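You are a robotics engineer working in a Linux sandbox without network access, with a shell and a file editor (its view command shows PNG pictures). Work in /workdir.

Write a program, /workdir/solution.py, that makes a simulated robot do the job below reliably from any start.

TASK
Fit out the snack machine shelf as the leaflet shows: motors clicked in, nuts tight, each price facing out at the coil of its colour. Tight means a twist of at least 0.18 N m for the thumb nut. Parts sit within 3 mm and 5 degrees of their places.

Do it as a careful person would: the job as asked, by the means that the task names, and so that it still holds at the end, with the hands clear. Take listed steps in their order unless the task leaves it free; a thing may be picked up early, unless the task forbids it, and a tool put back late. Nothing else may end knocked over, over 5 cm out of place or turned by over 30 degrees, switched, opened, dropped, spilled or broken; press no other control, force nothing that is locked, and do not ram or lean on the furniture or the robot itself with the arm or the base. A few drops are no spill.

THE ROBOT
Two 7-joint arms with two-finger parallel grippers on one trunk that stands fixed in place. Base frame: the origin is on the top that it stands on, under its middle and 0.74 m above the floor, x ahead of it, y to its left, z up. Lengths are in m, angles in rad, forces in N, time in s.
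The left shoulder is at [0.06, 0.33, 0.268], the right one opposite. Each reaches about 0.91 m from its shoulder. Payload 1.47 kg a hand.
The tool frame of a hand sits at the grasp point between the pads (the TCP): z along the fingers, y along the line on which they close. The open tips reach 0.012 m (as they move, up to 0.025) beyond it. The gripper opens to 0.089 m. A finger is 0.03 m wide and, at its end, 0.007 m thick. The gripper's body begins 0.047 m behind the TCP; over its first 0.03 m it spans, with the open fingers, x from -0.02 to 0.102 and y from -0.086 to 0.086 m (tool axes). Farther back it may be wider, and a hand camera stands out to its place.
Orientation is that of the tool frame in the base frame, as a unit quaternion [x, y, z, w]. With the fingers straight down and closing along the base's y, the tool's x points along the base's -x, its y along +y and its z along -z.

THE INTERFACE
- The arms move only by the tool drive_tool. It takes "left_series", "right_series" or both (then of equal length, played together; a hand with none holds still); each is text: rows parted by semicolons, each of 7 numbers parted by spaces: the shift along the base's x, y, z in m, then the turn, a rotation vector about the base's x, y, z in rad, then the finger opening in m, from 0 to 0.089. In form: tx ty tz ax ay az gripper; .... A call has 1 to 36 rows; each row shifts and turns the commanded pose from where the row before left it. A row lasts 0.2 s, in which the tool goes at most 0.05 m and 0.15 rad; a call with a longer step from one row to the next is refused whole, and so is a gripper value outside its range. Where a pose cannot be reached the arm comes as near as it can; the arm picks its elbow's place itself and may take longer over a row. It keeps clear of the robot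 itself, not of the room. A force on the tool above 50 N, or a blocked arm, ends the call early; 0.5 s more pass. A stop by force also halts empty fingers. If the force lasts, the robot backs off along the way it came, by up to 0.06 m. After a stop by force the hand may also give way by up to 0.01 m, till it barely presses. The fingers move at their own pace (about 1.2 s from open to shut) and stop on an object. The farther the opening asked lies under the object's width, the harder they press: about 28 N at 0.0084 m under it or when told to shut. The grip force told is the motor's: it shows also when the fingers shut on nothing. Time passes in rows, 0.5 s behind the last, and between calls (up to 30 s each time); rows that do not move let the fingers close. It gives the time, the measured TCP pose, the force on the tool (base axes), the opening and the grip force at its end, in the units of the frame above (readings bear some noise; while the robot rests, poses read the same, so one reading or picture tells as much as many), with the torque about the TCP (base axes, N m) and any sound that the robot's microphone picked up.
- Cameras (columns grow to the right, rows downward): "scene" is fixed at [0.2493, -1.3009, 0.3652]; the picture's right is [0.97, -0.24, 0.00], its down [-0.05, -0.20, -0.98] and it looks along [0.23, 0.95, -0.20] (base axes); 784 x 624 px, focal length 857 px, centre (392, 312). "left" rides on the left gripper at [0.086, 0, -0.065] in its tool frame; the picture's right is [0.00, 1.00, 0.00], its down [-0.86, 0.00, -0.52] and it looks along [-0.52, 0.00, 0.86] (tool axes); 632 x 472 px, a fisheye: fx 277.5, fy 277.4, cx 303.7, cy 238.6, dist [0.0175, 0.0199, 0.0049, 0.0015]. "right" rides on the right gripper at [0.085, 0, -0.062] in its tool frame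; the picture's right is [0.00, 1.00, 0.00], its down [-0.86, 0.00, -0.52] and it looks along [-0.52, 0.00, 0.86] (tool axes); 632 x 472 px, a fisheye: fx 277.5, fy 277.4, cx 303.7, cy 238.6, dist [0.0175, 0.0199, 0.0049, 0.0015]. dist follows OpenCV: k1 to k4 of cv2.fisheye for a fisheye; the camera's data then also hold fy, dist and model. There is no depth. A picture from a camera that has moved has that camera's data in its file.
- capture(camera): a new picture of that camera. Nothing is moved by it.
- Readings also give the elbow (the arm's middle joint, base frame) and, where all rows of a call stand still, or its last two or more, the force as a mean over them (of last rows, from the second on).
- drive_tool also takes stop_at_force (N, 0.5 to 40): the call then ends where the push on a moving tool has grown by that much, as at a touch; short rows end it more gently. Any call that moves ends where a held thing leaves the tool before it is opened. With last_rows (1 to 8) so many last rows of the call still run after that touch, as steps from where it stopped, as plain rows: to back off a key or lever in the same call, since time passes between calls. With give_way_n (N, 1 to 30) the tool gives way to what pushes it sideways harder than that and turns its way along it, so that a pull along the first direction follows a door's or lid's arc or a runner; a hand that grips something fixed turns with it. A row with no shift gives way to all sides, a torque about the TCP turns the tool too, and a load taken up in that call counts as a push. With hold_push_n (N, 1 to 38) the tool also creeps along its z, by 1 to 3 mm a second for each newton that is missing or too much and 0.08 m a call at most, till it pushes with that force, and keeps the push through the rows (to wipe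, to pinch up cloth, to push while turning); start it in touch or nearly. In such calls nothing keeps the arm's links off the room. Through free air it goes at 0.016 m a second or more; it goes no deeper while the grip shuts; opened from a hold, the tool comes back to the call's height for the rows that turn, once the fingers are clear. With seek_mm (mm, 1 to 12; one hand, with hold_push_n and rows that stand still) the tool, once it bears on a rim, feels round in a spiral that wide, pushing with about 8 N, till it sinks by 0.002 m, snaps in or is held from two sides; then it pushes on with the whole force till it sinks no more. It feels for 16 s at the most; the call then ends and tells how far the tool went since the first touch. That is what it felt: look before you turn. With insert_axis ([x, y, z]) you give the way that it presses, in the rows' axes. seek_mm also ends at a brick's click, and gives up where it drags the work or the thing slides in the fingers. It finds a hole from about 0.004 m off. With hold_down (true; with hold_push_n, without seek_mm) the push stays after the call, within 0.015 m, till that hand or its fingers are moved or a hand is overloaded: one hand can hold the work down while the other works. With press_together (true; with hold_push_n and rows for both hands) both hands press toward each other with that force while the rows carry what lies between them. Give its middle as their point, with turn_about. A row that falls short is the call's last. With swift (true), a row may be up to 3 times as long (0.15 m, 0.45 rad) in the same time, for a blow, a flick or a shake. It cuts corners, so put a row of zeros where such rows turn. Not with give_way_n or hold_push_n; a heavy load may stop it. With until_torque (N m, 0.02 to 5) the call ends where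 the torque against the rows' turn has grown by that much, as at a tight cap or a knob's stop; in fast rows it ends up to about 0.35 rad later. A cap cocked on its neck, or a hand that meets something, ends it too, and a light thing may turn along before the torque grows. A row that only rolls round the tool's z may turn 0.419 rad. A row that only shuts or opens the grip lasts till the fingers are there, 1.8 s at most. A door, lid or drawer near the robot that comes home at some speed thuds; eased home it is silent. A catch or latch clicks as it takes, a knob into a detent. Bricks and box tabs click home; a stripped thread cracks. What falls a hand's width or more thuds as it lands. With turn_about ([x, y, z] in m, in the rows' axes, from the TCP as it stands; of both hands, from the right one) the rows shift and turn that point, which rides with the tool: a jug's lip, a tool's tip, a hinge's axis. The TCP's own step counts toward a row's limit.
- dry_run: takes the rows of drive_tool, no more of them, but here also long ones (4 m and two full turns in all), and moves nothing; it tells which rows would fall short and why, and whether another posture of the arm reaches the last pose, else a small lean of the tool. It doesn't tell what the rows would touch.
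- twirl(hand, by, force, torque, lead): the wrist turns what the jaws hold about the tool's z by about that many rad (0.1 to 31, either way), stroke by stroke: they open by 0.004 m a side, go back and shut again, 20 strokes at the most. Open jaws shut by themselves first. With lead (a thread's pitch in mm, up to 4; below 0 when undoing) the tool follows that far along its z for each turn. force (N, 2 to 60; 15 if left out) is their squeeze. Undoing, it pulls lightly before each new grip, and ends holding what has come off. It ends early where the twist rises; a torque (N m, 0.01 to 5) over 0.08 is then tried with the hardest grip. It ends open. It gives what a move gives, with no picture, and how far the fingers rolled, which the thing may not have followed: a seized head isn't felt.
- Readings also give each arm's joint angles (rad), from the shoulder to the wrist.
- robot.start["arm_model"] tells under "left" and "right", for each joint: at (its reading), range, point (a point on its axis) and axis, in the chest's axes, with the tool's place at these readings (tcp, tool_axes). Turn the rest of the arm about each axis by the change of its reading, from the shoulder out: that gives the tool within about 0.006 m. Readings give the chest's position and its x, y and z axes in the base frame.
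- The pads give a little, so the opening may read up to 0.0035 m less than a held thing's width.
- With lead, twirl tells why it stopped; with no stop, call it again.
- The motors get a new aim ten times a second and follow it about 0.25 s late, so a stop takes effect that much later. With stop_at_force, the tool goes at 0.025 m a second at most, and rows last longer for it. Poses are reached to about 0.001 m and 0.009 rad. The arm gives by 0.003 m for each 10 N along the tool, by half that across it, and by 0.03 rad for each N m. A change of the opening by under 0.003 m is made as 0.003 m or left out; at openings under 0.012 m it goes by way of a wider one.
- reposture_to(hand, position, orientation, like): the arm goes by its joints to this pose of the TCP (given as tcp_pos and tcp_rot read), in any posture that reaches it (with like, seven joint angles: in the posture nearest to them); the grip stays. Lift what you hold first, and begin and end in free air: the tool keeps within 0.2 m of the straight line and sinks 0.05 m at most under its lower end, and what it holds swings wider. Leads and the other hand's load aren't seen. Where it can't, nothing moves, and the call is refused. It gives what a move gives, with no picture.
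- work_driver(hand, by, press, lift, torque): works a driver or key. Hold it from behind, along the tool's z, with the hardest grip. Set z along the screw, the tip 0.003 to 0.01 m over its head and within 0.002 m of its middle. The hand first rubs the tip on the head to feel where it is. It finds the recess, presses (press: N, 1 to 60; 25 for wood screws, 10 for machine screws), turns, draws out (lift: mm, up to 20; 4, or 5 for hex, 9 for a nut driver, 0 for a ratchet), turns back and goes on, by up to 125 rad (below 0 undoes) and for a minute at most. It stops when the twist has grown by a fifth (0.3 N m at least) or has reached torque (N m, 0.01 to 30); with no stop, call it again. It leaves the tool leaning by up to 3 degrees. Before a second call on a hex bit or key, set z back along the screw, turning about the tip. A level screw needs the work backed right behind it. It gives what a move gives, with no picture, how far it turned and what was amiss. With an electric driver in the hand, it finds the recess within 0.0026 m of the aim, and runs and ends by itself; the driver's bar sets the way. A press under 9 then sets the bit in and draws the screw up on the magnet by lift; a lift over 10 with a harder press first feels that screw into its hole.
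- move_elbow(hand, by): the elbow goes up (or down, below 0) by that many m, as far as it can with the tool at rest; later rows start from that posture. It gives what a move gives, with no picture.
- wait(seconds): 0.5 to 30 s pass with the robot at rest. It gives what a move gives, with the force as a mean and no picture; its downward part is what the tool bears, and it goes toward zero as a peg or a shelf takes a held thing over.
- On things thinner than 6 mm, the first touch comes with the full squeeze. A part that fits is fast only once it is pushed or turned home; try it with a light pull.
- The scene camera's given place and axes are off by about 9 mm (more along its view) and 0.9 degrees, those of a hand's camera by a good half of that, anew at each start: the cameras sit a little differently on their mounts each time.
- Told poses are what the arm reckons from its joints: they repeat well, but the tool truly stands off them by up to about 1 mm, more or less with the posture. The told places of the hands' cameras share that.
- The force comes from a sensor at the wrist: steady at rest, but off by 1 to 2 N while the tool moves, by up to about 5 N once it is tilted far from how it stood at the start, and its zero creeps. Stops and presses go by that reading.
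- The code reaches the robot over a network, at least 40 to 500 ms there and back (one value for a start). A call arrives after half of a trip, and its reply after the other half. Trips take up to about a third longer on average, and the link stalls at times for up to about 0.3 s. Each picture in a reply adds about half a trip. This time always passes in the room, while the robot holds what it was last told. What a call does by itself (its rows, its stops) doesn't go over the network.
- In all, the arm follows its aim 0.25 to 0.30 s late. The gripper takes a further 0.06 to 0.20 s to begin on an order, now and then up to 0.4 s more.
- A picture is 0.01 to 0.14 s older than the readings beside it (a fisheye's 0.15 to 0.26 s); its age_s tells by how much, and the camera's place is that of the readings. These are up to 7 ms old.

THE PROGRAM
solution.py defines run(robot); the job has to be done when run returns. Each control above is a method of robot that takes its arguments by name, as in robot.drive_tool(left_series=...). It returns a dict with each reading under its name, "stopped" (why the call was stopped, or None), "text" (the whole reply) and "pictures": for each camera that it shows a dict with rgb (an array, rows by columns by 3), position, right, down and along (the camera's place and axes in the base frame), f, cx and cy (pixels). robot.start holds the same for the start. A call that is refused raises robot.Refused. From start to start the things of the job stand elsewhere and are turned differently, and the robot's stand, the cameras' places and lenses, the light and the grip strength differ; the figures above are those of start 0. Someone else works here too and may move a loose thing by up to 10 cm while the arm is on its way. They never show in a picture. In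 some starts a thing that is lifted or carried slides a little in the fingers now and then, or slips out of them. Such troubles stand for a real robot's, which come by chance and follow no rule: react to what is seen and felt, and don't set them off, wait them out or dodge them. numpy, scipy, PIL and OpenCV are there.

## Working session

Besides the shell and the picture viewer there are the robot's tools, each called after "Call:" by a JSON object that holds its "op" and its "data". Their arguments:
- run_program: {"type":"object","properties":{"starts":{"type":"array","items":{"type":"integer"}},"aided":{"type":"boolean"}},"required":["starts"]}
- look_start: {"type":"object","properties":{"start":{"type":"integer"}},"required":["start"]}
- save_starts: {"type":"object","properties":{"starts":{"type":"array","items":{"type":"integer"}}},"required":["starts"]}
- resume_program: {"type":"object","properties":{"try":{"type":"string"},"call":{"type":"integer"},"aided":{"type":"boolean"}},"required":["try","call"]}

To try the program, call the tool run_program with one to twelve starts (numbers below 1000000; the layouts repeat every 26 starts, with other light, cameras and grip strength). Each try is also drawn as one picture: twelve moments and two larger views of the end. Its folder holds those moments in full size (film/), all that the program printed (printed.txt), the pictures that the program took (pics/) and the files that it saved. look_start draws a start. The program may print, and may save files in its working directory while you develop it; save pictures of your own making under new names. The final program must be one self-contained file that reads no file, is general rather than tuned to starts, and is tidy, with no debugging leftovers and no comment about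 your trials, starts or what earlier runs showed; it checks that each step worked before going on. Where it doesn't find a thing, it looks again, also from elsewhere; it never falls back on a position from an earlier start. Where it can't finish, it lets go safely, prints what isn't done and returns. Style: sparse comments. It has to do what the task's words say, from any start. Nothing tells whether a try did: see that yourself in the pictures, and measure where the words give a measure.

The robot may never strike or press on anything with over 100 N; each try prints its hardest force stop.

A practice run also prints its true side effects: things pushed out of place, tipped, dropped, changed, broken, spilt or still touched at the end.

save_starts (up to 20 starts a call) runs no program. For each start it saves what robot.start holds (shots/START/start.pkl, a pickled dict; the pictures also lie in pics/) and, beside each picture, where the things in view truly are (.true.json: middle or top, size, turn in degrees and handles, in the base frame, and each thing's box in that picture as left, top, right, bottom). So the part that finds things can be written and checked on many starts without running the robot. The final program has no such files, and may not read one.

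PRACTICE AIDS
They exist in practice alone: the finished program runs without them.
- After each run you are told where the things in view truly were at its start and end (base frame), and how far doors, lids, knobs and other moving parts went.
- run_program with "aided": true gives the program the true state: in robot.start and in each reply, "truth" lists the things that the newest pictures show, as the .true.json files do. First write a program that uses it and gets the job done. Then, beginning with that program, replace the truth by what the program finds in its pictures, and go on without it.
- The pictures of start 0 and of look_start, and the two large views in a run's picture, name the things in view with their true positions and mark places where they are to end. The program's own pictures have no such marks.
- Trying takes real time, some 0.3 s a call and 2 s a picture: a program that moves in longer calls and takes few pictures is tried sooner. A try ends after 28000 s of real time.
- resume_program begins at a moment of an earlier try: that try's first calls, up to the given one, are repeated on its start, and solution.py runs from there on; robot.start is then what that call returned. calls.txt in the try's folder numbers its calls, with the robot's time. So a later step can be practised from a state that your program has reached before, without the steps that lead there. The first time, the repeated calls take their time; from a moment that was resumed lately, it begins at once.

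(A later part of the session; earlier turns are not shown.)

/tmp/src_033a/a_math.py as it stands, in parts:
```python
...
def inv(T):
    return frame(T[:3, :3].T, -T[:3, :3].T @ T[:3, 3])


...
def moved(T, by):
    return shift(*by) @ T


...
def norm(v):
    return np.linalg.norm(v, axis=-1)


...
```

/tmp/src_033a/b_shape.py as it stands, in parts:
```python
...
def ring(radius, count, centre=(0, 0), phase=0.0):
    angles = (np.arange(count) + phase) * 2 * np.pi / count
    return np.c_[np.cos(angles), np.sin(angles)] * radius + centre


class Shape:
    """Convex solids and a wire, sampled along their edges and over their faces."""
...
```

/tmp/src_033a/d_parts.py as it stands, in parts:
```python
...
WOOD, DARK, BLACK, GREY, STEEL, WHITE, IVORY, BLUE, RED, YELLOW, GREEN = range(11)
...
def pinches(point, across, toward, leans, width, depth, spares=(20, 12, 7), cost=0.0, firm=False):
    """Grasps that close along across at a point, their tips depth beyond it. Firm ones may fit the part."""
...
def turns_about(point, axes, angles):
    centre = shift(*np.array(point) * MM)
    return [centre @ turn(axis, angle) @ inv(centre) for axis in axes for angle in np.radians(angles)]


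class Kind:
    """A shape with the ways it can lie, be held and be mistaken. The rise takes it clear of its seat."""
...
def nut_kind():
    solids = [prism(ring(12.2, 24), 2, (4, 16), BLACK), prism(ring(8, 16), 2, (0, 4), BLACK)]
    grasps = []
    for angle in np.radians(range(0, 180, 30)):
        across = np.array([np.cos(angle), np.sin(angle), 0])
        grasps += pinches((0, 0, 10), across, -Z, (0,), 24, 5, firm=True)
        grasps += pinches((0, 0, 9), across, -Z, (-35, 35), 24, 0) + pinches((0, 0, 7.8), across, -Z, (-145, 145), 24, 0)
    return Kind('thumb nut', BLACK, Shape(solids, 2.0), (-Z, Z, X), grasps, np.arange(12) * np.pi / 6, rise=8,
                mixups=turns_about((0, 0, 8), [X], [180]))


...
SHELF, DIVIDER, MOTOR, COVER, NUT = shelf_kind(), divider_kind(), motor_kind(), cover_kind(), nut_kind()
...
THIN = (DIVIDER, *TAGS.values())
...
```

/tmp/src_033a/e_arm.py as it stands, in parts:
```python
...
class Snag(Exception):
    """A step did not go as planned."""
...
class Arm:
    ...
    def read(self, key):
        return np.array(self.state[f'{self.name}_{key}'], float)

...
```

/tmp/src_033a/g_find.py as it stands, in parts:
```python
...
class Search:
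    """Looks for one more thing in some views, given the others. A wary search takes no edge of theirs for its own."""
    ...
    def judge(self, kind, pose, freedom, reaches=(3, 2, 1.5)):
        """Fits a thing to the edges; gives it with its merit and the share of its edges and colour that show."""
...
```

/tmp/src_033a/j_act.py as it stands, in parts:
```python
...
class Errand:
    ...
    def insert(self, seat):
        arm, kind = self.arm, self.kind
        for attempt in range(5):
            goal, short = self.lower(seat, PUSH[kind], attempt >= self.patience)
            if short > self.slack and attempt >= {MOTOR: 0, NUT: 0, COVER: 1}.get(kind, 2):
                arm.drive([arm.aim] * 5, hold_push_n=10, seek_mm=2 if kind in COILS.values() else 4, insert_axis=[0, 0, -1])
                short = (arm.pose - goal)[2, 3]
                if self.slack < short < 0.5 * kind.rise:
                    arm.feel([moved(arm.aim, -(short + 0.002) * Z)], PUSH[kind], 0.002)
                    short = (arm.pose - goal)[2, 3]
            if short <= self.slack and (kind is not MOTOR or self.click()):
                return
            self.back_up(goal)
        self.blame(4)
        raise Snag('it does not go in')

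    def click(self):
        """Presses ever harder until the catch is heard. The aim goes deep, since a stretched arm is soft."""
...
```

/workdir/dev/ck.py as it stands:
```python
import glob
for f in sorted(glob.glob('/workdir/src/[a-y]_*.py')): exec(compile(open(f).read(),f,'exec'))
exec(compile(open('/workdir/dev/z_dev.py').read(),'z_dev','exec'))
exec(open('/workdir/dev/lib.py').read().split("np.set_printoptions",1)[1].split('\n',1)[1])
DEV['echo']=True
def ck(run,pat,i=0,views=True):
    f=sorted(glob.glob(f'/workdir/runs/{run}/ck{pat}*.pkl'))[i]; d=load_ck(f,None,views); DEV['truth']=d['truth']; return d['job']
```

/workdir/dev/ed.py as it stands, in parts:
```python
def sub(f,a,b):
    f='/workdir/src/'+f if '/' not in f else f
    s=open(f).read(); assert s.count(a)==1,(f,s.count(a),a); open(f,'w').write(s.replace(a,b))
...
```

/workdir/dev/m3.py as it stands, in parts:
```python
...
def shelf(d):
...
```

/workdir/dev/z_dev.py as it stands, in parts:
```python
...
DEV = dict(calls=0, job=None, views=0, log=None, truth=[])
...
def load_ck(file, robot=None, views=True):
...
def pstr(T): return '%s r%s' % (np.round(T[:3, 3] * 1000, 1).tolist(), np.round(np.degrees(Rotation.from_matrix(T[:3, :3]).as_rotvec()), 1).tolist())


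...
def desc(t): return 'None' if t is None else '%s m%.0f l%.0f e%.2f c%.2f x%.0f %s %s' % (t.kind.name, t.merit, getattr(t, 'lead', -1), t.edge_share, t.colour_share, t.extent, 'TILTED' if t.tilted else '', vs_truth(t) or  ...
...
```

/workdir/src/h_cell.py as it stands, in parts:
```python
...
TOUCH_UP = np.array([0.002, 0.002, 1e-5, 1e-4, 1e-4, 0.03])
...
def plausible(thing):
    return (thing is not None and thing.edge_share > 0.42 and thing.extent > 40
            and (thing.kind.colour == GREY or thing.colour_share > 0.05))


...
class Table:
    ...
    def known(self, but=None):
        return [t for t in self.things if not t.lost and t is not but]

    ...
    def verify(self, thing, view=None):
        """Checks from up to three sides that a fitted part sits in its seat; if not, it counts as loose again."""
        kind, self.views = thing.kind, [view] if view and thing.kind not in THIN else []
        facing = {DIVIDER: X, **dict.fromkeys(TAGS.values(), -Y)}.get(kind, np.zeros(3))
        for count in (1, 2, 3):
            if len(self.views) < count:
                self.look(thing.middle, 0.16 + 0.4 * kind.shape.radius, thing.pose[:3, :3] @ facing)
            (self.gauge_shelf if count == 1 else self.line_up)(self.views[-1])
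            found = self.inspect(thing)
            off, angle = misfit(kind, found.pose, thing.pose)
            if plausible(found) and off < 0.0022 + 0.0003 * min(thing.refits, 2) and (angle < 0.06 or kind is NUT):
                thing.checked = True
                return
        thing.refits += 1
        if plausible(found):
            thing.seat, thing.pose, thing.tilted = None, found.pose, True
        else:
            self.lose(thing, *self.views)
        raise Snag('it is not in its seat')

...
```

```bash
cd /workdir && awk '$1>=130 && $1<=200' runs/032_start75/log.txt | grep -v "snap \(left\|right\)" | grep -v "  \. \(wait\|repos\)" | cut -c1-170 | grep -v "drive . [0-9]*r  " ; cat > dev/t42.py <<'EOF'
exec(open('/workdir/dev/ck.py').read())
DEV['echo']=False
d=load_ck('/workdir/runs/032_start75/ck0162_snap.pkl',None,True); tb=d['job'].table; view=tb.views[-1]; DEV['truth']=d['truth']; shelf=tb.shelf
search = Search([view], tb.known(shelf), tb.sides)
k=search.judge(SHELF, shelf.pose, TOUCH_UP / 3, (4, 3, 2, 1.5)); print(desc(k))
for push in (*ring(0.0025, 6), *ring(0.005, 10)):
    t=search.judge(SHELF, moved(shelf.pose, (*push, 0)), TOUCH_UP, (8, 6, 4, 3, 2, 1.5)); print(desc(t), pstr(inv(k.pose)@t.pose))
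EOF
python3 dev/t42.py
```

```text
131 t253 c72 refit True divider [-0.0, -0.0, 0.1] [-0.1  0.  -0. ] ERR [1.0, 1.0, 0.0] yaw-0 tilt 0/0
133 t254 c72   . drive l 16r {'stop_at_force': 5} [-33.2, 169.5, 89.7] F [0.1, -0.3, 0.2] op 24.0   
134 t258 c72   . drive l 13r {'stop_at_force': 5} [-30.3, 175.0, 65.5] F [0.0, 0.0, 0.3] op 24.0   
136 t263 c72   . drive l 3r {'stop_at_force': 14} [-30.2, 174.9, 77.2] F [0.1, -0.1, -0.4] op 4.0   
146 t277 c73 gauge_load  [ 0.1 -0.2 -0.1] [-0.0, 0.0, -0.0] ERR [2.0, 1.0, -1.0] yaw-0 tilt 0/0
146 t277 c73 gauge_shelf 0.82 [1.2, 0.8, 0.0] r[0.0, 0.0, 0.0] view [0.1 0.1 0.3]
148 t278 c73   . drive l 6r {'stop_at_force': 8} [405.8, -145.8, 93.5] F [0.3, -0.3, -0.1] op 4.0   
149 t280 c73   . drive l 17r {'stop_at_force': 8} [406.2, -146.4, 63.1] F [-0.8, 1.0, 4.0] op 4.0   
149 t284 c73 lower short -0.5 off [ 0.6 -0.  -0.5]
162 t304 c75 gauge_shelf 0.58 [0.6, -1.1, 0.0] r[-0.0, 0.0, 0.3] view [-0.  -0.1  0.1]
162 t304 c75 inspect divider m404 l-1 e0.62 c0.21 x414  ERR [-0.0, 1.0, -0.0] yaw-180 tilt 179/0 off [-1.8  0.1 -0.2] [0.4, -179.3, 0.4]
169 t314 c77 inspect divider m1402 l-1 e0.69 c0.47 x709  ERR [-0.0, -0.0, -0.0] yaw-0 tilt 0/0 off [-1.1 -0.6 -0.1] [0.0, -0.2, -0.3]
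169 t314 c77 ATTEMPT 2 motor
169 t314 c77 PLAN motor final pick right g1 c1.4 gape44 back85 put right g1 c3.8 gape44 back85 lift52 
174 t322 c78 refit True motor [0.0, 0.0, 0.1] [0.1 0.2 0. ] ERR [-0.0, 1.0, -0.0] yaw-0 tilt 0/0
176 t323 c78   . drive r 16r {'stop_at_force': 5} [457.4, -262.6, 94.5] F [0.7, 0.1, 0.1] op 44.0   
177 t327 c78   . drive r 13r {'stop_at_force': 5} [456.9, -262.1, 70.4] F [0.3, 0.1, 0.0] op 44.0   
179 t331 c78   . drive r 3r {'stop_at_force': 14} [457.2, -262.1, 81.8] F [0.5, -0.2, -1.4] op 24.0   
182 t337 c78 gauge_load  [-0.1  0.1 -0. ] [-0.0, -0.0, -0.0] ERR [-1.0, 1.0, -0.0] yaw0 tilt 0/1
182 t337 c78 gauge_shelf 0.61 [-1.6, 0.1, -0.0] r[0.0, 0.0, -0.2] view [0.1 0.  0.1]
184 t339 c78   . drive r 9r {'stop_at_force': 5} [410.1, 21.8, 94.5] F [0.9, 0.1, -0.8] op 24.0   
185 t341 c78   . drive r 12r {'stop_at_force': 5} [410.5, 22.5, 77.6] F [0.7, 0.3, 0.6] op 24.0  stopped in row 12 (right hand): the force on the tool changed by as much 
185 t344 c78 lower short 1.1 off [0.1 0.7 1.1]
186 t344 c78   . drive r 13r {'stop_at_force': 20} [410.5, 22.4, 77.6] F [0.4, -0.6, 1.8] op 24.0  stopped in row 7 (right hand): the force on the tool changed by as much
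188 t347 c78   . drive r 21r {'stop_at_force': 32} [409.9, 22.0, 75.6] F [-0.2, -0.3, 0.5] op 24.0 snap stopped in row 9 (right hand): the force on the tool changed by as
192 t355 c78 ATTEMPT 3 motor
192 t355 c93 PLAN motor rest pick right g92 c4.1 gape64 back85 put right g92 c10.3 gape64 back85 lift24 
197 t375 c93 refit True motor [-0.0, -0.0, 0.0] [-0.6  0.  -0. ] ERR [-1.0, 1.0, -1.0] yaw0 tilt 90/90
199 t376 c93   . drive r 16r {'stop_at_force': 5} [555.5, -245.4, 54.4] F [0.1, 0.2, 0.5] op 64.4   
200 t380 c93   . drive r 12r {'stop_at_force': 5} [570.7, -237.9, 37.8] F [0.0, -0.1, 0.3] op 64.4   
shelf m957 l-1 e0.58 c0.51 x1938  ERR [1.0, -0.0, -1.0] yaw0 tilt 0/0
shelf m957 l-1 e0.58 c0.51 x1926  ERR [1.0, -0.0, -1.0] yaw0 tilt 0/0 [0.0, -0.0, 0.0] r[-0.0, 0.0, -0.0]
shelf m1065 l-1 e0.62 c0.57 x1928  ERR [-1.0, 2.0, -1.0] yaw-0 tilt 0/0 [-2.5, 0.5, 0.0] r[-0.0, -0.0, -0.3]
shelf m1061 l-1 e0.62 c0.57 x1904  ERR [-1.0, 2.0, -1.0] yaw-0 tilt 0/0 [-2.5, 0.5, 0.0] r[-0.0, -0.0, -0.3]
shelf m1073 l-1 e0.62 c0.57 x1926  ERR [-1.0, 2.0, -1.0] yaw-0 tilt 0/0 [-2.5, 0.5, 0.0] r[-0.0, -0.0, -0.3]
shelf m1065 l-1 e0.61 c0.57 x1956  ERR [-1.0, 2.0, -1.0] yaw-0 tilt 0/0 [-2.5, 0.5, 0.0] r[-0.0, -0.0, -0.3]
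shelf m959 l-1 e0.58 c0.51 x1921  ERR [1.0, -0.0, -1.0] yaw0 tilt 0/0 [0.0, -0.1, 0.0] r[0.0, 0.0, 0.0]
shelf m941 l-1 e0.57 c0.51 x1947  ERR [1.0, -0.0, -1.0] yaw0 tilt 0/0 [0.1, -0.0, 0.0] r[-0.0, 0.0, -0.0]
shelf m947 l-1 e0.57 c0.51 x1957  ERR [1.0, -0.0, -1.0] yaw0 tilt 0/0 [0.1, 0.1, 0.0] r[-0.0, 0.0, -0.1]
shelf m1055 l-1 e0.61 c0.57 x1909  ERR [-1.0, 2.0, -1.0] yaw-0 tilt 0/0 [-2.5, 0.5, 0.0] r[-0.0, -0.0, -0.3]
shelf m1052 l-1 e0.62 c0.57 x1863  ERR [-1.0, 2.0, -1.0] yaw-0 tilt 0/0 [-2.5, 0.5, 0.0] r[-0.0, -0.0, -0.3]
shelf m1047 l-1 e0.62 c0.57 x1834  ERR [-1.0, 2.0, -1.0] yaw-0 tilt 0/0 [-2.5, 0.5, 0.0] r[-0.0, -0.0, -0.3]
shelf m1062 l-1 e0.62 c0.57 x1884  ERR [-1.0, 2.0, -1.0] yaw-0 tilt 0/0 [-2.5, 0.5, 0.0] r[-0.0, -0.0, -0.3]
shelf m1078 l-1 e0.62 c0.57 x1970  ERR [-1.0, 2.0, -1.0] yaw-0 tilt 0/0 [-2.5, 0.5, 0.0] r[-0.0, -0.0, -0.3]
shelf m949 l-1 e0.57 c0.51 x1957  ERR [1.0, -0.0, -1.0] yaw0 tilt 0/0 [0.1, -0.1, 0.0] r[0.0, 0.0, 0.0]
shelf m937 l-1 e0.56 c0.51 x1951  ERR [1.0, -0.0, -1.0] yaw0 tilt 0/0 [0.1, -0.1, 0.0] r[0.0, 0.0, 0.0]
shelf m927 l-1 e0.56 c0.51 x1927  ERR [1.0, -0.0, -1.0] yaw0 tilt 0/0 [0.1, -0.0, 0.0] r[-0.0, 0.0, 0.0]
```

```bash
cd /workdir && awk '$1>=165 && $1<=215' runs/032_start65/log.txt | grep -v "snap \(left\|right\)" | grep -v "  \. \(wait\|repos\)" | cut -c1-230; grep -n "^20[0-3]" runs/032_start65/calls.txt | cut -c1-300
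```

```text
167 t370 c80   . drive l 2r  [348.3, -67.6, 291.2] F [2.1, 1.5, 2.3] op 40.2   
169 t373 c81 gauge_load  [-0.7  0.   0.7] [-0.0, 1.1, 0.0] ERR [-1.0, -1.0, -1.0] yaw-0 tilt 46/45
170 t373 c81   . drive l 2r  [349.4, -66.4, 266.0] F [1.6, 1.8, 2.8] op 40.2   
173 t382 c81   . drive r 2r  [293.0, -149.5, 344.6] F [-1.0, -1.6, -0.6] op 35.9   
174 t385 c81   . drive r 1r  [293.0, -149.5, 344.5] F [-0.9, -1.5, -0.5] op 35.9   
175 t386 c81   . drive r 16r {'stop_at_force': 5} [316.4, -114.1, 301.3] F [-1.1, -1.5, -0.6] op 35.9   
176 t390 c81   . drive r 14r {'stop_at_force': 5} [326.3, -99.1, 284.6] F [-1.2, -1.4, -0.6] op 35.9   
177 t394 c81   . drive r 1r  [326.4, -98.9, 284.7] F [-1.1, -1.2, 0.7] op 24.2   
178 t396 c81   . drive l 1r  [349.1, -66.4, 266.7] F [1.6, 2.0, 3.7] op 64.4   
179 t398 c81   . drive l 8r  [383.8, -15.6, 324.8] F [1.6, 1.6, 3.4] op 64.4   
180 t400 c81   . drive l 1r  [383.8, -15.9, 324.7] F [1.7, 1.8, 3.5] op 64.4   
183 t406 c82   . drive l 2r  [311.1, 397.3, 329.9] F [-0.3, -0.1, 0.0] op 64.4   
186 t413 c82   . drive r 2r  [344.4, 39.0, 127.6] F [-0.7, -0.2, 0.0] op 24.2   
188 t417 c83   . drive l 2r  [339.0, 177.9, 233.5] F [1.0, -0.3, 4.3] op 88.9   
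192 t424 c83   . drive l 2r  [311.3, 397.5, 330.0] F [-0.3, -0.1, 0.2] op 88.9   
194 t426 c84 gauge_load SIDE [-1.1 -0.1  5.3] [0.1, -1.5, -0.1] ERR [-0.0, 1.0, 0.0] yaw0 tilt 2/2
194 t426 c84 gauge_shelf 0.63 [1.1, -0.1, -0.0] r[0.0, 0.0, 0.0] view [ 0.1  0.  -0.1]
195 t426 c84   . drive r 1r  [345.5, 38.2, 133.1] F [-0.6, -0.4, 0.1] op 24.2   
196 t429 c84   . drive r 9r {'stop_at_force': 5} [345.6, 38.3, 99.0] F [-0.5, -0.3, 0.2] op 24.2   
197 t432 c84   . drive r 12r {'stop_at_force': 5} [345.9, 38.7, 83.1] F [-0.8, 0.2, 0.4] op 24.2  stopped in row 12 (right hand): the force on the tool changed by as much as was asked; the commanded pose now  
197 t435 c84 lower short 2.1 off [-0.1  0.3  2.1]
198 t435 c84   . drive r 13r {'stop_at_force': 20} [346.3, 39.4, 82.7] F [-0.3, -0.1, 1.9] op 24.2  stopped in row 7 (right hand): the force on the tool changed by as much as was asked; the commanded pose now l 
199 t437 c84   . drive r 1r  [346.1, 39.0, 82.8] F [0.7, 2.3, 0.0] op 24.2   
200 t438 c84   . drive r 21r {'stop_at_force': 32} [347.5, 41.2, 82.5] F [-0.9, -0.4, 2.7] op 24.2  stopped in row 10 (right hand): the force on the tool changed by as much as was asked; the commanded pose now  
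201 t441 c84   . drive r 1r  [347.5, 41.3, 82.5] F [-1.2, -0.7, 4.1] op 24.2   
202 t442 c84   . drive r 26r {'stop_at_force': 40} [347.1, 41.4, 77.5] F [-1.4, -1.5, 5.7] op 24.6  stopped in row 13 (right hand): the force on the tool passed its limit at 67 N (the readings are from after th 
203 t446 c84   . drive r 1r  [347.1, 41.5, 77.7] F [-1.3, -1.1, 4.5] op 24.6   
204 t447 c84   . drive r 6r  [347.3, 42.2, 131.8] F [-0.7, -0.2, -0.1] op 24.2   
206 t452 c84   . drive l 2r  [342.1, 180.4, 232.5] F [0.7, -0.3, 4.2] op 88.9   
210 t458 c85   . drive l 2r  [311.3, 397.3, 330.5] F [-0.1, 0.1, 0.2] op 88.9   
212 t461 c86 gauge_load SIDE [-1.2 -0.8 -4.7] [0.6, 3.2, -0.0] ERR [-0.0, -0.0, -0.0] yaw-0 tilt 3/2
212 t461 c86 gauge_shelf 0.56 [-0.1, 0.1, -0.0] r[0.0, -0.0, 0.0] view [-0.  -0.  -0.1]
213 t461 c86   . drive r 1r  [343.1, 41.1, 126.9] F [-0.7, -0.4, 0.0] op 24.2   
214 t463 c86   . drive r 9r {'stop_at_force': 5} [343.4, 41.8, 92.6] F [-0.6, -0.3, 0.2] op 24.2   
215 t466 c86   . drive r 11r {'stop_at_force': 5} [342.7, 41.9, 78.1] F [-1.5, -0.1, 1.4] op 24.2  stopped in row 11 (right hand): the force on the tool changed by as much as was asked; the commanded pose now  
215 t469 c86 lower short 1.9 off [-0.8 -0.   1.9]
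200:200 441.3 s drive_tool
201:201 442.5 s drive_tool
202:202 445.8 s drive_tool
203:203 446.9 s drive_tool
```

```bash
cd /workdir && awk '$1>=440' runs/032_start65/log.txt | grep -v "snap \(left\|right\)" | grep -v "  \. " | cut -c1-150 | head -120
```

```text
453 t1140 c117 gauge_shelf 0.57 [0.3, -0.5, -0.0] r[0.0, -0.0, -0.0] view [-0.  -0.  -0.1]
453 t1140 c117 inspect thumb nut m191 l-1 e0.49 c0.82 x100  ERR [-0.0, 0.0, -0.0] yaw177 tilt 0/0 off [ 0.2  0.6 -0.1] [-0.0, -0.0, -0.0]
453 t1140 c117 ATTEMPT 10 thumb nut
453 t1140 c118 PLAN thumb nut final pick right g41 c0.2 gape44 back85 put right g41 c1.9 gape44 back85 lift28 
458 t1149 c118 refit True thumb nut [0.0, -0.0, -0.0] [-0.2  0.1 -0. ] ERR [0.0, 1.0, -0.0] yaw-124 tilt 0/0
464 t1166 c119 SNAG in bring stopped in row 15 (right hand): the held thing left the tool; the commanded pose is now the measured one
464 t1166 c119 ATTEMPT 10 thumb nut
465 t1168 c119 LOSE thumb nut
470 t1175 c119 search thumb nut m184 l11 e0.23 c0.83 x100 TILTED ERR [130.0, 5.0, -4.0] yaw21 tilt 47/0
475 t1184 c120 search thumb nut m328 l108 e0.56 c0.64 x347  ERR [-0.0, 0.0, -0.0] yaw-83 tilt 180/179
475 t1184 c120 stands rack ERR [-0.0, -0.0, -0.0] yaw0 tilt 0/0 holder ERR [0.0, 0.0, -0.0] yaw1 tilt 0/0
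475 t1184 c127 PLAN thumb nut rest pick right g9 c3.4 gape44 back85 put right g9 c36.4 gape44 back85 lift24 
480 t1201 c127 refit True thumb nut [-0.0, -0.0, -0.0] [ 0.  -0.1  0. ] ERR [-0.0, -0.0, -0.0] yaw-83 tilt 180/179
487 t1219 c127 LOSE thumb nut
487 t1219 c127 SNAG in take the grasp missed
487 t1219 c127 ATTEMPT 10 thumb nut
490 t1224 c128 search thumb nut m130 l101 e0.87 c0.46 x97  ERR [-2.0, 1.0, 0.0] yaw-95 tilt 0/180
495 t1234 c129 search thumb nut m244 l62 e0.55 c0.49 x321  ERR [-1.0, 0.0, 0.0] yaw-96 tilt 180/180
495 t1234 c129 stands rack ERR [-0.0, -0.0, -0.0] yaw0 tilt 0/0 holder ERR [0.0, 0.0, -0.0] yaw0 tilt 0/0
495 t1234 c135 PLAN thumb nut rest pick right g8 c3.4 gape44 back85 put right g8 c36.3 gape44 back85 lift24 
498 t1246 c135 refit True thumb nut [-0.0, -0.0, 2.1] [ 0.9 -1.  -0. ] ERR [0.0, -1.0, -0.0] yaw-94 tilt 180/180
504 t1263 c135 LOSE thumb nut
504 t1263 c135 SNAG in take the grasp missed
504 t1263 c135 ATTEMPT 10 thumb nut
507 t1268 c136 search thumb nut m127 l47 e0.62 c0.44 x157  ERR [0.0, 0.0, -0.0] yaw-90 tilt 180/180
512 t1276 c137 search thumb nut m275 l102 e0.50 c0.61 x327  ERR [0.0, 1.0, -0.0] yaw-86 tilt 180/180
516 t1284 c139 search thumb nut m416 l157 e0.47 c0.64 x465  ERR [-0.0, 1.0, 0.0] yaw-85 tilt 180/180
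516 t1284 c139 stands rack ERR [-0.0, -0.0, -0.0] yaw0 tilt 0/0 holder ERR [-0.0, 0.0, -1.0] yaw0 tilt 0/0
516 t1284 c144 PLAN thumb nut rest pick right g18 c3.7 gape44 back85 put right g18 c39.6 gape44 back65 lift24 
521 t1300 c144 refit True thumb nut [0.0, -0.0, -0.0] [-0. -0. -0.] ERR [-0.0, 1.0, 0.0] yaw-85 tilt 180/180
529 t1320 c145 gauge_load  [-0.   0.1  0. ] [0.0, -0.0, -0.0] ERR [-1.0, 1.0, 0.0] yaw-86 tilt 180/180
532 t1327 c145 lower short 0.0 off [-0.4  0.6  0. ]
535 t1332 c145 ATTEMPT 10 thumb nut
535 t1332 c150 PLAN thumb nut rest pick right g37 c4.9 gape36 back85 put right g37 c31.4 gape44 back45 lift24 
541 t1348 c151 refit False thumb nut [0.0, 0.0, 0.0] [0. 0. 0.] ERR [-1.0, -0.0, 0.0] yaw-86 tilt 180/180
541 t1348 c151 LOSE thumb nut
541 t1348 c151 SNAG in size_up something has moved
541 t1348 c151 ATTEMPT 10 thumb nut
541 t1348 c151 search thumb nut m397 l13 e0.09 c0.58 x60 TILTED ERR [-13.0, 83.0, 42.0] yaw69 tilt 22/180
546 t1356 c152 search thumb nut m516 l39 e0.19 c0.63 x153 TILTED ERR [-4.0, 78.0, 31.0] yaw-55 tilt 64/180
551 t1366 c153 search thumb nut m669 l11 e0.19 c0.67 x215 TILTED ERR [-5.0, 79.0, 30.0] yaw32 tilt 51/180
551 t1366 c154 search thumb nut m409 l179 e0.56 c0.60 x386  ERR [0.0, 1.0, -0.0] yaw-91 tilt 180/180
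551 t1366 c154 stands rack ERR [-0.0, -0.0, -0.0] yaw0 tilt 0/0 holder ERR [-0.0, 0.0, -1.0] yaw0 tilt 0/0
551 t1366 c160 PLAN thumb nut rest pick right g28 c3.4 gape44 back85 put right g28 c36.1 gape44 back85 lift24 
555 t1380 c160 refit True thumb nut [0.0, 0.0, -0.0] [ 0.  -0.2 -0. ] ERR [0.0, 0.0, -0.0] yaw-91 tilt 180/180
563 t1397 c160 gauge_load  [-0.1 -0.  -0. ] [0.0, 0.0, -0.0] ERR [0.0, 0.0, -0.0] yaw-91 tilt 180/180
566 t1404 c160 lower short 0.0 off [0.3 0.3 0. ]
569 t1409 c160 ATTEMPT 10 thumb nut
569 t1409 c167 PLAN thumb nut rest pick right g37 c3.8 gape44 back85 put right g37 c28.0 gape44 back85 lift24 
574 t1423 c167 refit True thumb nut [-0.0, 0.0, -1.6] [1.2 0.5 0. ] ERR [1.0, 1.0, 0.0] yaw-93 tilt 180/180
580 t1439 c167 LOSE thumb nut
580 t1439 c167 SNAG in take the grasp missed
580 t1439 c167 ATTEMPT 10 thumb nut
585 t1446 c168 search thumb nut m143 l27 e0.52 c0.62 x170  ERR [0.0, 1.0, 0.0] yaw-86 tilt 180/180
590 t1456 c169 search thumb nut m292 l117 e0.48 c0.66 x339  ERR [0.0, 0.0, -0.0] yaw-86 tilt 180/180
594 t1462 c170 search thumb nut m441 l212 e0.50 c0.65 x492  ERR [0.0, 0.0, -0.0] yaw-90 tilt 180/180
594 t1462 c171 stands rack ERR [-0.0, -0.0, -0.0] yaw0 tilt 0/0 holder ERR [-0.0, 0.0, -0.0] yaw0 tilt 0/0
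594 t1462 c192 PLAN thumb nut rest pick right g28 c3.4 gape44 back85 put right g28 c6.0 gape31 back85 lift24 
599 t1493 c193 refit True thumb nut [0.0, 0.0, -0.0] [ 0.  -0.1 -0. ] ERR [0.0, 0.0, -0.0] yaw-90 tilt 180/180
607 t1512 c193 gauge_load  [-0.1 -0.1 -0.1] [-0.0, 0.0, 0.0] ERR [-0.0, 1.0, -0.0] yaw-81 tilt 135/135
610 t1519 c193 lower short -0.5 off [-0.2 -0.4 -0.5]
610 t1519 c193 LOSE thumb nut
613 t1524 c193 ATTEMPT 10 thumb nut
618 t1531 c194 search thumb nut m131 l19 e0.56 c0.63 x98  ERR [-6.0, -4.0, -2.0] yaw-85 tilt 45/134
623 t1540 c195 search thumb nut m299 l113 e0.57 c0.60 x327  ERR [-4.0, -1.0, -6.0] yaw-69 tilt 180/134
623 t1540 c195 stands rack ERR [-0.0, -0.0, -0.0] yaw0 tilt 0/0 holder ERR [-0.0, 0.0, -0.0] yaw0 tilt 0/0
623 t1540 c202 PLAN thumb nut rest pick right g18 c3.5 gape44 back85 put right g18 c41.8 gape44 back85 lift24 
628 t1555 c202 refit True thumb nut [0.0, -0.0, 0.0] [ 0.  -0.1 -0. ] ERR [-4.0, -1.0, -6.0] yaw-69 tilt 180/134
636 t1572 c202 gauge_load  [-0.1 -0.1 -0.1] [-0.0, 0.0, 0.0] ERR [0.0, -0.0, 1.0] yaw-76 tilt 180/180
639 t1578 c202 lower short 0.3 off [ 0.1 -0.1  0.3]
642 t1583 c202 ATTEMPT 10 thumb nut
642 t1583 c214 PLAN thumb nut rest pick right g18 c3.5 gape44 back85 put right g18 c40.1 gape44 back85 lift24 
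645 t1598 c214 refit True thumb nut [-0.0, -0.0, 0.0] [ 0.1 -0.  -0. ] ERR [-0.0, 0.0, -0.0] yaw-76 tilt 180/180
653 t1615 c215 gauge_load  [-0.2 -0.1 -0.1] [-0.0, 0.0, 0.0] ERR [-0.0, 0.0, 0.0] yaw-76 tilt 180/180
656 t1622 c215 lower short 0.1 off [-0.5  0.1  0.1]
659 t1627 c215 ATTEMPT 10 thumb nut
659 t1627 c220 PLAN thumb nut rest pick right g37 c7.4 gape44 back65 put right g37 c31.5 gape44 back85 lift24 
663 t1638 c220 refit False thumb nut [0.0, 0.0, 0.0] [0. 0. 0.] ERR [0.0, -1.0, 0.0] yaw-76 tilt 180/180
663 t1638 c220 LOSE thumb nut
663 t1638 c220 SNAG in size_up something has moved
663 t1638 c220 ATTEMPT 10 thumb nut
663 t1638 c220 search thumb nut m126 l10 e0.49 c0.49 x115  ERR [1.0, 2.0, -0.0] yaw-79 tilt 180/180
669 t1648 c221 search thumb nut m259 l30 e0.46 c0.57 x279  ERR [1.0, 1.0, 0.0] yaw-84 tilt 180/180
674 t1658 c223 search thumb nut m414 l127 e0.49 c0.61 x436  ERR [1.0, 0.0, -0.0] yaw-72 tilt 180/180
678 t1665 c225 search thumb nut m567 l218 e0.50 c0.62 x589  ERR [1.0, 0.0, -0.0] yaw-71 tilt 180/180
678 t1665 c225 stands rack ERR [-0.0, -0.0, -0.0] yaw0 tilt 0/0 holder ERR [-0.0, 1.0, -0.0] yaw0 tilt 0/0
678 t1665 c230 PLAN thumb nut rest pick right g37 c6.6 gape44 back85 put right g37 c35.0 gape44 back45 lift24 
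684 t1682 c230 refit True thumb nut [-0.0, 0.0, 0.0] [ 0.1  0.1 -0. ] ERR [1.0, 0.0, -0.0] yaw-71 tilt 180/180
692 t1705 c231 gauge_load  [0.1 0.1 0.1] [0.0, -0.0, -0.0] ERR [0.0, 0.0, 0.0] yaw-146 tilt 90/90
695 t1711 c231 lower short 0.6 off [-0.1  0.3  0.6]
698 t1716 c231 ATTEMPT 10 thumb nut
698 t1716 c240 PLAN thumb nut rest pick right g32 c7.5 gape44 back45 put right g32 c12.1 gape44 back85 lift24 
705 t1739 c241 refit False thumb nut [0.0, 0.0, 0.0] [0. 0. 0.] ERR [0.0, -1.0, 0.0] yaw89 tilt 90/90
705 t1739 c241 LOSE thumb nut
705 t1739 c241 SNAG in size_up something has moved
705 t1739 c241 ATTEMPT 10 thumb nut
705 t1739 c241 search thumb nut m98 l32 e0.47 c0.37 x98  ERR [0.0, -0.0, 0.0] yaw168 tilt 90/90
711 t1750 c242 search thumb nut m240 l41 e0.51 c0.49 x238  ERR [1.0, -0.0, 0.0] yaw-31 tilt 90/90
711 t1750 c243 stands rack ERR [-0.0, -0.0, -0.0] yaw0 tilt 0/0 holder ERR [-0.0, 0.0, -0.0] yaw0 tilt 0/0
711 t1750 c250 PLAN thumb nut rest pick right g32 c7.6 gape44 back45 put right g32 c12.0 gape44 back85 lift24 
716 t1767 c250 refit True thumb nut [-0.0, -0.0, 0.0] [-0.1 -0.1 -0. ] ERR [1.0, -0.0, 0.0] yaw-31 tilt 90/90
727 t1788 c250 gauge_load  [-0.2  0.  -0.2] [-0.0, -0.0, 0.0] ERR [0.0, 1.0, -0.0] yaw67 tilt 0/1
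730 t1794 c250 lower short 0.6 off [ 0.2 -0.4  0.6]
734 t1802 c250 END done 10 MB 224
```

```bash
cd /workdir && awk '$1>=215 && $1<=228' runs/032_start65/log.txt | grep -v "snap \(left\|right\)" | grep -v "  \. \(wait\|repos\)" | cut -c1-130; for r in runs/03[12]_*; do echo $r; grep -E "stop_at_force': (20|32|40)" $r/log.txt | awk '{print $1,$9,$10,$11,$12, ($0~/snap/)?"SNAP":""}' | tr '\n' ';' ; echo; done
```

```text
215 t466 c86   . drive r 11r {'stop_at_force': 5} [342.7, 41.9, 78.1] F [-1.5, -0.1, 1.4] op 24.2  stopped in row 11 (right hand):
215 t469 c86 lower short 1.9 off [-0.8 -0.   1.9]
216 t469 c86   . drive r 13r {'stop_at_force': 20} [343.2, 42.2, 77.9] F [-1.4, -1.1, 3.0] op 24.2  stopped in row 7 (right hand):
217 t472 c86   . drive r 1r  [342.9, 41.6, 77.9] F [-1.3, -0.5, 3.4] op 24.2   
218 t473 c86   . drive r 21r {'stop_at_force': 32} [343.6, 42.0, 77.7] F [-0.7, -0.4, 0.9] op 24.2  stopped in row 9 (right hand):
219 t476 c86   . drive r 1r  [343.1, 41.5, 77.7] F [-0.6, -0.5, 2.7] op 24.2   
220 t478 c86   . drive r 26r {'stop_at_force': 40} [343.8, 40.0, 75.9] F [0.6, -2.2, 1.5] op 24.2 snap stopped in row 10 (right ha
221 t480 c86   . drive r 1r  [343.8, 40.1, 75.9] F [1.3, -3.6, 1.9] op 24.2   
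222 t482 c86   . drive r 1r  [343.8, 40.0, 75.7] F [-0.5, -0.1, -0.1] op 44.5   
223 t484 c86   . drive r 7r  [341.3, 43.3, 161.2] F [-0.7, -0.4, -0.1] op 44.5   
224 t486 c86   . drive r 1r  [341.3, 43.3, 160.8] F [-0.7, -0.2, 0.0] op 50.3   
224 t487 c86 ATTEMPT 3 motor
224 t487 c90 PLAN motor rest pick left g38 c0.3 gape64 back85 put left g38 c3.0 gape64 back85 lift24 ONWARD right g0 c1.4 gape44 b
228 t501 c91   . drive r 2r  [357.0, -627.2, 360.7] F [-0.5, -0.1, -0.1] op 50.3   
runs/031_start75
394 20} [518.0, -74.8, 76.4] ;396 32} [517.6, -74.6, 75.2] SNAP;
runs/032_start106
148 20} [501.5, -155.2, 81.5] SNAP;190 20} [494.8, -226.2, 77.2] ;192 32} [494.3, -226.0, 75.8] SNAP;244 20} [486.2, -293.5, 79.1] ;246 32} [485.8, -293.7, 79.1] ;248 40} [486.3, -293.4, 77.9] SNAP;
runs/032_start109
180 20} [435.1, -20.3, 76.2] SNAP;227 20} [489.0, -66.7, 78.6] ;229 32} [488.6, -66.9, 76.6] SNAP;275 20} [545.1, -115.2, 78.0] ;277 32} [544.5, -115.2, 76.0] SNAP;
runs/032_start128
189 20} [442.4, -219.2, 78.2] ;191 32} [441.9, -219.6, 75.3] SNAP;243 20} [444.4, -286.0, 80.4] SNAP;306 20} [448.4, -362.7, 77.5] ;308 32} [447.6, -362.4, 75.7] SNAP;
runs/032_start65
198 20} [346.3, 39.4, 82.7] ;200 32} [347.5, 41.2, 82.5] ;202 40} [347.1, 41.4, 77.5] ;216 20} [343.2, 42.2, 77.9] ;218 32} [343.6, 42.0, 77.7] ;220 40} [343.8, 40.0, 75.9] SNAP;273 20} [397.6, -10.9, 77.6] ;275 32} [396.8, -11.0, 75.7] SNAP;322 20} [449.4, -62.4, 77.8] SNAP;
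runs/032_start72
171 20} [476.6, -27.8, 76.7] ;173 32} [476.1, -28.0, 75.3] SNAP;223 20} [476.1, -101.2, 78.6] ;225 32} [475.9, -101.4, 76.9] SNAP;273 20} [476.1, -172.1, 75.6] SNAP;
runs/032_start75
186 20} [410.5, 22.4, 77.6] ;188 32} [409.9, 22.0, 75.6] SNAP;231 20} [464.0, -26.0, 77.8] ;233 32} [463.7, -26.3, 75.9] SNAP;277 20} [518.3, -73.7, 77.1] ;279 32} [517.2, -74.1, 75.4] SNAP;
```

```bash
cd /workdir && grep -n "def ring" -A4 src/*.py && python3 - <<'EOF'
exec(open('/workdir/dev/ed.py').read())
sub('d_parts.py','''        grasps += pinches((0, 0, 9), across, -Z, (-35, 35), 24, 0) + pinches((0, 0, 7.8), across, -Z, (-145, 145), 24, 0)
    return Kind('thumb nut', BLACK, Shape(solids, 2.0), (-Z, Z, X), grasps, np.arange(12) * np.pi / 6, rise=8,
                mixups=turns_about((0, 0, 8), [X], [180]))''','''        grasps += pinches((0, 0, 9), across, -Z, (-35, 35), 24, 0) + pinches((0, 0, 9.6), across, -Z, (-152, 152), 24, -0.5)
        grasps += pinches((0, 0, 7.8), across, -Z, (-145, 145), 24, 0, cost=1.5)
    downs = [-Z, Z] + [(*side, 0) for side in ring(1, 12)]
    return Kind('thumb nut', BLACK, Shape(solids, 2.0), downs, grasps, np.arange(12) * np.pi / 6, rise=8,
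                mixups=turns_about((0, 0, 8), [X], [180]))''')
sub('k_job.py','> 14:','> 30:')
sub('h_cell.py','''            if plausible(found) and off < 0.0022 + 0.0003 * min(thing.refits, 2) and (angle < 0.06 or kind is NUT):
''','''            seated = off < 0.0022 + 0.0003 * min(thing.refits, 2) and (angle < 0.06 or kind is NUT)
            if plausible(found) and seated and (count > 1 or kind not in THIN):
''')
sub('j_act.py','''            if short <= self.slack and (kind is not MOTOR or self.click()):
                return
''','''            home = short <= self.slack and (kind not in THIN or norm((arm.pose - goal)[:2, 3]) < 0.0045)
            if home and kind is MOTOR and norm((self.thing.pose @ self.pick.grasp.pose)[:3, 3]) > 0.003:
                self.anchored = True
                raise Snag('it has slid in the fingers and needs a new grip')
            if home and (kind is not MOTOR or self.click()):
                return
''')
EOF
ls runs/032_start65/ | grep try | tr '\n' ' '; dev/mk.sh runs/032_start65/ck0464_try10.pkl
```

```text
src/b_shape.py:28:def ring(radius, count, centre=(0, 0), phase=0.0):
src/b_shape.py-29-    angles = (np.arange(count) + phase) * 2 * np.pi / count
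src/b_shape.py-30-    return np.c_[np.cos(angles), np.sin(angles)] * radius + centre
src/b_shape.py-31-
src/b_shape.py-32-
ck0073_try00.pkl ck0111_try01.pkl ck0151_try02.pkl ck0224_try03.pkl ck0279_try04.pkl ck0326_try05.pkl ck0350_try06.pkl ck0375_try07.pkl ck0400_try08.pkl ck0421_try09.pkl ck0453_try10.pkl ck0464_try10.pkl ck0487_try10.pkl ck0504_try10.pkl ck0535_try10.pkl ck0541_try10.pkl ck0569_try10.pkl ck0580_try10.pkl ck0613_try10.pkl ck0642_try10.pkl ck0659_try10.pkl ck0663_try10.pkl ck0698_try10.pkl ck0705_try10.pkl 
```

Call:
{"op": "resume_program", "data": {"try": "032_start65", "call": 464, "aided": true}}

```text
start 65: the program ran to its end; ended at 1827 s after 238 calls; force stops 2, the hardest at 67 N; side effects: none; picture: runs/033_start65/film.png
truly, at the start (base frame, m): snack machine shelf middle [0.323, -0.088, 0.039], turned -44.0 degrees; lane divider middle [-0.089, 0.177, 0.036], turned -11.0 degrees; lane divider middle [-0.046, 0.168, 0.036], turned -11.0 degrees; red snack coil middle [0.151, 0.087, 0.028], turned -45.0 degrees; red price tag middle [0.542, -0.291, 0.021], turned -62.0 degrees; yellow snack coil middle [0.107, 0.165, 0.028], turned -51.0 degrees; yellow price tag middle [0.445, -0.343, 0.021], turned -62.0 degrees; green snack coil middle [0.189, 0.01, 0.028], turned -47.0 degrees; green price tag middle [0.494, -0.317, 0.021], turned -62.0 degrees; motor cover middle [0.693, -0.219, 0.011], turned 78.0 degrees; coil motor middle [0.317, -0.392, 0.02], turned -135.0 degrees; coil motor middle [0.364, -0.283, 0.02], turned -129.0 degrees; coil motor middle [0.505, -0.143, 0.02], turned 145.0 degrees; thumb nut middle [0.313, -0.484, 0.008], turned 36.0 degrees; thumb nut middle [0.602, -0.431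, 0.008], turned 136.0 degrees; price tag holder middle [0.494, -0.317, 0.008], turned -62.0 degrees
truly, at the end (base frame, m): snack machine shelf middle [0.323, -0.088, 0.039], turned -44.0 degrees; lane divider middle [0.335, -0.127, 0.034], turned -44.0 degrees; lane divider middle [0.284, -0.076, 0.034], turned -44.0 degrees; red snack coil middle [0.268, -0.042, 0.034], turned -44.0 degrees; red price tag middle [0.188, -0.123, 0.026], turned -44.0 degrees; yellow snack coil middle [0.32, -0.092, 0.034], turned -44.0 degrees; yellow price tag middle [0.24, -0.173, 0.026], turned -44.0 degrees; green snack coil middle [0.372, -0.141, 0.034], turned -44.0 degrees; green price tag middle [0.291, -0.223, 0.026], turned -45.0 degrees; motor cover middle [0.396, -0.015, 0.074], turned 136.0 degrees; coil motor middle [0.444, -0.067, 0.035], turned -44.0 degrees; coil motor middle [0.392, -0.017, 0.035], turned -44.0 degrees; coil motor middle [0.34, 0.033, 0.035], turned -44.0 degrees; thumb nut middle [0.369, 0.011, 0.075], turned 139.0 degrees; thumb nut middle [0.42, -0.04, 0.075], turned 100.0 degrees; price tag holder middle [0.494, -0.316, 0.008], turned -62.0 degrees
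thumb nut: the grasp missed
thumb nut: it is not in its seat
All parts are fitted.
```

```bash
cd /workdir && awk '$1>=464' runs/033_start65/log.txt | grep -v "snap \(left\|right\)" | grep -v "  \. \(wait\|repos\|drive\)" | cut -c1-170 | head -70
```

```text
464 t1166 c2 ATTEMPT 10 thumb nut
465 t1168 c2 LOSE thumb nut
470 t1175 c3 search thumb nut m207 l4 e0.33 c0.82 x137 TILTED ERR [126.0, -12.0, 16.0] yaw-153 tilt 122/0
478 t1194 c6 search thumb nut m347 l122 e0.60 c0.61 x326  ERR [-0.0, -0.0, -0.0] yaw-108 tilt 180/179
478 t1194 c7 stands rack ERR [-0.0, -0.0, -0.0] yaw0 tilt 0/0 holder ERR [0.0, 0.0, -0.0] yaw1 tilt 0/0
478 t1194 c13 PLAN thumb nut rest pick right g81 c4.9 gape44 back85 put right g81 c28.4 gape44 back85 lift24 
486 t1216 c14 refit True thumb nut [0.0, 0.0, -0.0] [ 0.1 -0.1 -0. ] ERR [-0.0, -0.0, -0.0] yaw-108 tilt 180/179
492 t1232 c15 LOSE thumb nut
492 t1232 c15 SNAG in take the grasp missed
492 t1232 c15 ATTEMPT 10 thumb nut
495 t1236 c15 search thumb nut m126 l47 e0.61 c0.45 x158  ERR [-6.0, 12.0, -0.0] yaw-101 tilt 180/179
501 t1249 c18 search thumb nut m258 l81 e0.47 c0.58 x328  ERR [-6.0, 12.0, -0.0] yaw-119 tilt 180/179
505 t1256 c20 search thumb nut m396 l156 e0.44 c0.62 x484  ERR [-7.0, 13.0, 0.0] yaw-110 tilt 180/179
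505 t1256 c20 stands rack ERR [-0.0, -0.0, -0.0] yaw0 tilt 0/0 holder ERR [0.0, 0.0, -1.0] yaw0 tilt 0/0
505 t1256 c26 PLAN thumb nut rest pick right g12 c5.1 gape44 back85 put right g12 c28.5 gape44 back85 lift24 
510 t1274 c27 refit True thumb nut [0.0, 0.0, -0.0] [ 0.1 -0.  -0. ] ERR [-7.0, 13.0, 0.0] yaw-110 tilt 180/179
521 t1297 c27 gauge_load  [0. 0. 0.] [0.0, -0.0, -0.0] ERR [0.0, 1.0, -0.0] yaw-179 tilt 90/90
524 t1304 c27 lower short -0.0 off [-0.   0.4 -0. ]
527 t1309 c27 ATTEMPT 10 thumb nut
527 t1309 c38 PLAN thumb nut rest pick right g5 c4.6 gape44 back85 put right g5 c9.8 gape44 back85 lift24 
534 t1334 c39 refit True thumb nut [0.0, 0.0, -3.0] [-1.2  0.3  0. ] ERR [0.0, 0.0, 0.0] yaw177 tilt 90/90
545 t1356 c39 gauge_load  [0.1 0.  0.1] [0.0, -0.0, -0.0] ERR [0.0, 0.0, -0.0] yaw112 tilt 0/3
548 t1363 c39 lower short 0.3 off [0.  0.3 0.3]
551 t1368 c39 ATTEMPT 10 thumb nut
551 t1368 c40 PLAN thumb nut final pick right g1 c0.2 gape44 back85 put right g1 c1.9 gape44 back85 lift28 
556 t1375 c40 refit True thumb nut [-0.0, 0.0, 0.8] [ 0.2  0.  -0. ] ERR [1.0, 0.0, -0.0] yaw114 tilt 0/0
564 t1394 c41 gauge_load  [-0.2  0.1 -0.2] [0.0, 0.0, 0.0] ERR [-0.0, 1.0, 1.0] yaw114 tilt 0/0
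564 t1394 c41 gauge_shelf 0.63 [0.1, 0.2, -0.0] r[0.0, 0.0, -0.0] view [-0.   0.  -0.2]
567 t1402 c41 lower short 0.5 off [-0.   0.1  0.5]
568 t1402 c41   . twirl r 1r  [419.6, -38.9, 101.3] F [-1.0, -0.4, -0.3] op 37.1   stops so far: 2, the hardest at 67 N|fingers rolled: 9.006|strokes: 4
570 t1434 c41   . twirl r 1r  [419.4, -39.0, 99.0] F [-1.1, -0.4, -0.2] op 36.3   stops so far: 2, the hardest at 67 N|fingers rolled: 9.006|strokes: 5
572 t1476 c41   . twirl r 1r  [420.3, -39.3, 99.1] F [0.4, -2.3, -0.5] op 35.9   stops so far: 2, the hardest at 67 N|fingers rolled: 9.006|strokes: 5
574 t1517 c41   . twirl r 1r  [420.6, -39.3, 100.8] F [0.6, -1.9, -0.3] op 35.9   stops so far: 2, the hardest at 67 N|fingers rolled: 9.006|strokes: 5
576 t1559 c41   . twirl r 1r  [420.1, -39.5, 98.6] F [-1.1, -0.4, -0.3] op 36.3  the twist at the wrist rose to the torque asked for stops so far: 2, the hardest at 67 N|
581 t1582 c42 gauge_shelf 0.62 [-0.0, -2.2, -0.0] r[0.0, 0.0, -0.0] view [ 0. -0.  0.]
581 t1582 c42 inspect thumb nut m193 l-1 e0.45 c0.82 x100  ERR [4.0, 0.0, 5.0] yaw-144 tilt 5/0 off [2.9 4.1 5.1] [-3.2, -3.3, -0.2]
589 t1598 c44 inspect thumb nut m401 l-1 e0.47 c0.85 x192  ERR [0.0, 1.0, -1.0] yaw-142 tilt 3/0 off [ 0.   2.2 -1. ] [-0.3, -3.0, 2.0]
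594 t1609 c44 inspect thumb nut m613 l-1 e0.48 c0.85 x286  ERR [0.0, 1.0, -1.0] yaw-144 tilt 4/0 off [-0.1  2.4 -0.9] [0.4, -3.8, 0.1]
594 t1609 c44 SNAG in verify it is not in its seat
594 t1609 c44 ATTEMPT 10 thumb nut
594 t1609 c45 PLAN thumb nut final pick right g43 c0.4 gape44 back85 put right g43 c0.4 gape44 back85 lift0 
598 t1616 c45 refit True thumb nut [-0.0, 0.0, -0.0] [ 0.1  0.1 -0. ] ERR [0.0, 1.0, -1.0] yaw-144 tilt 4/0
603 t1627 c45   . twirl r 1r  [419.3, -38.6, 95.1] F [-1.0, -0.3, -0.1] op 37.8  the twist at the wrist rose to the torque asked for stops so far: 2, the hardest at 67 N|
606 t1645 c45 ATTEMPT 11 red price tag
606 t1645 c46 PLAN red price tag final pick right g1 c0.1 gape25 back85 put right g1 c2.6 gape25 back85 lift32 
610 t1652 c46 refit True red price tag [-0.0, 0.0, 0.0] [ 0.1  0.1 -0. ] ERR [1.0, 0.0, -0.0] yaw1 tilt 0/0
621 t1675 c46 gauge_load  [-0.  -0.2 -0. ] [-0.0, 0.0, -0.0] ERR [0.0, 0.0, 0.0] yaw-0 tilt 0/0
621 t1675 c47 gauge_shelf 0.73 [-0.3, 2.6, 0.0] r[-0.0, -0.0, -0.1] view [-0.  0.  0.]
624 t1683 c47 lower short 0.6 off [0.  0.4 0.6]
632 t1696 c48 gauge_shelf 0.55 [-0.0, -0.2, 0.0] r[-0.0, -0.0, 0.1] view [ 0. -0.  0.]
632 t1696 c48 inspect red price tag m146 l-1 e0.60 c0.35 x103  ERR [-0.0, -0.0, -1.0] yaw-0 tilt 0/0 off [-0.4  0.1 -0.3] [-0.1, 0.1, 0.1]
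637 t1704 c49 inspect red price tag m440 l-1 e0.76 c0.50 x300  ERR [-0.0, 0.0, -1.0] yaw-0 tilt 0/0 off [-0.4  0.5 -0.1] [-0.3, 0.0, -0.3]
637 t1704 c49 ATTEMPT 12 yellow price tag
637 t1704 c50 PLAN yellow price tag final pick right g1 c0.2 gape25 back85 put right g1 c2.5 gape17 back85 lift32 
643 t1715 c50 refit True yellow price tag [-0.0, 0.0, 0.5] [0.  0.5 0. ] ERR [1.0, 0.0, -0.0] yaw0 tilt 0/0
654 t1736 c50 gauge_load  [ 0.   0.2 -0. ] [0.0, 0.0, 0.0] ERR [0.0, -1.0, -1.0] yaw-0 tilt 0/0
654 t1736 c51 gauge_shelf 0.76 [-0.1, 0.1, -0.0] r[-0.0, -0.0, 0.0] view [-0.  0. -0.]
657 t1743 c51 lower short 0.5 off [0.4 0.4 0.5]
665 t1757 c52 gauge_shelf 0.52 [0.4, -0.0, 0.0] r[-0.0, -0.0, -0.1] view [ 0.1 -0.   0.2]
665 t1757 c52 inspect yellow price tag m147 l-1 e0.56 c0.36 x105  ERR [-0.0, -1.0, -1.0] yaw-0 tilt 0/0 off [ 0.1  0.2 -0.2] [0.0, 0.1, 0.0]
670 t1765 c53 inspect yellow price tag m314 l-1 e0.69 c0.41 x267  ERR [-0.0, -1.0, -1.0] yaw0 tilt 0/0 off [-0.1  0.  -0.2] [-0.2, -0.0, 0.2]
670 t1765 c53 ATTEMPT 13 green price tag
670 t1765 c53 PLAN green price tag final pick right g1 c0.1 gape25 back85 put right g1 c1.8 gape17 back85 lift32 
674 t1773 c54 refit True green price tag [-0.0, 0.0, 0.5] [ 0.3  0.8 -0. ] ERR [1.0, 0.0, -0.0] yaw1 tilt 0/0
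685 t1795 c54 gauge_load  [0.  0.1 0. ] [-0.0, -0.0, 0.0] ERR [-0.0, -0.0, -0.0] yaw-0 tilt 0/0
685 t1795 c55 gauge_shelf 0.68 [-0.5, 0.3, 0.0] r[0.0, 0.0, -0.1] view [ 0.  0. -0.]
688 t1803 c55 lower short 0.3 off [-0.1 -0.   0.3]
696 t1816 c56 gauge_shelf 0.53 [0.6, -0.8, 0.0] r[-0.0, -0.0, 0.0] view [0. 0. 0.]
696 t1816 c56 inspect green price tag m114 l-1 e0.58 c0.26 x102  ERR [-0.0, -1.0, -1.0] yaw1 tilt 0/0 off [-0.5  0.2 -0.4] [-0.0, 0.1, 0.0]
701 t1824 c56 inspect green price tag m410 l-1 e0.75 c0.47 x297  ERR [0.0, -0.0, -1.0] yaw1 tilt 1/0 off [-0.5  0.7 -0.1] [-0.5, 0.3, 0.1]
```

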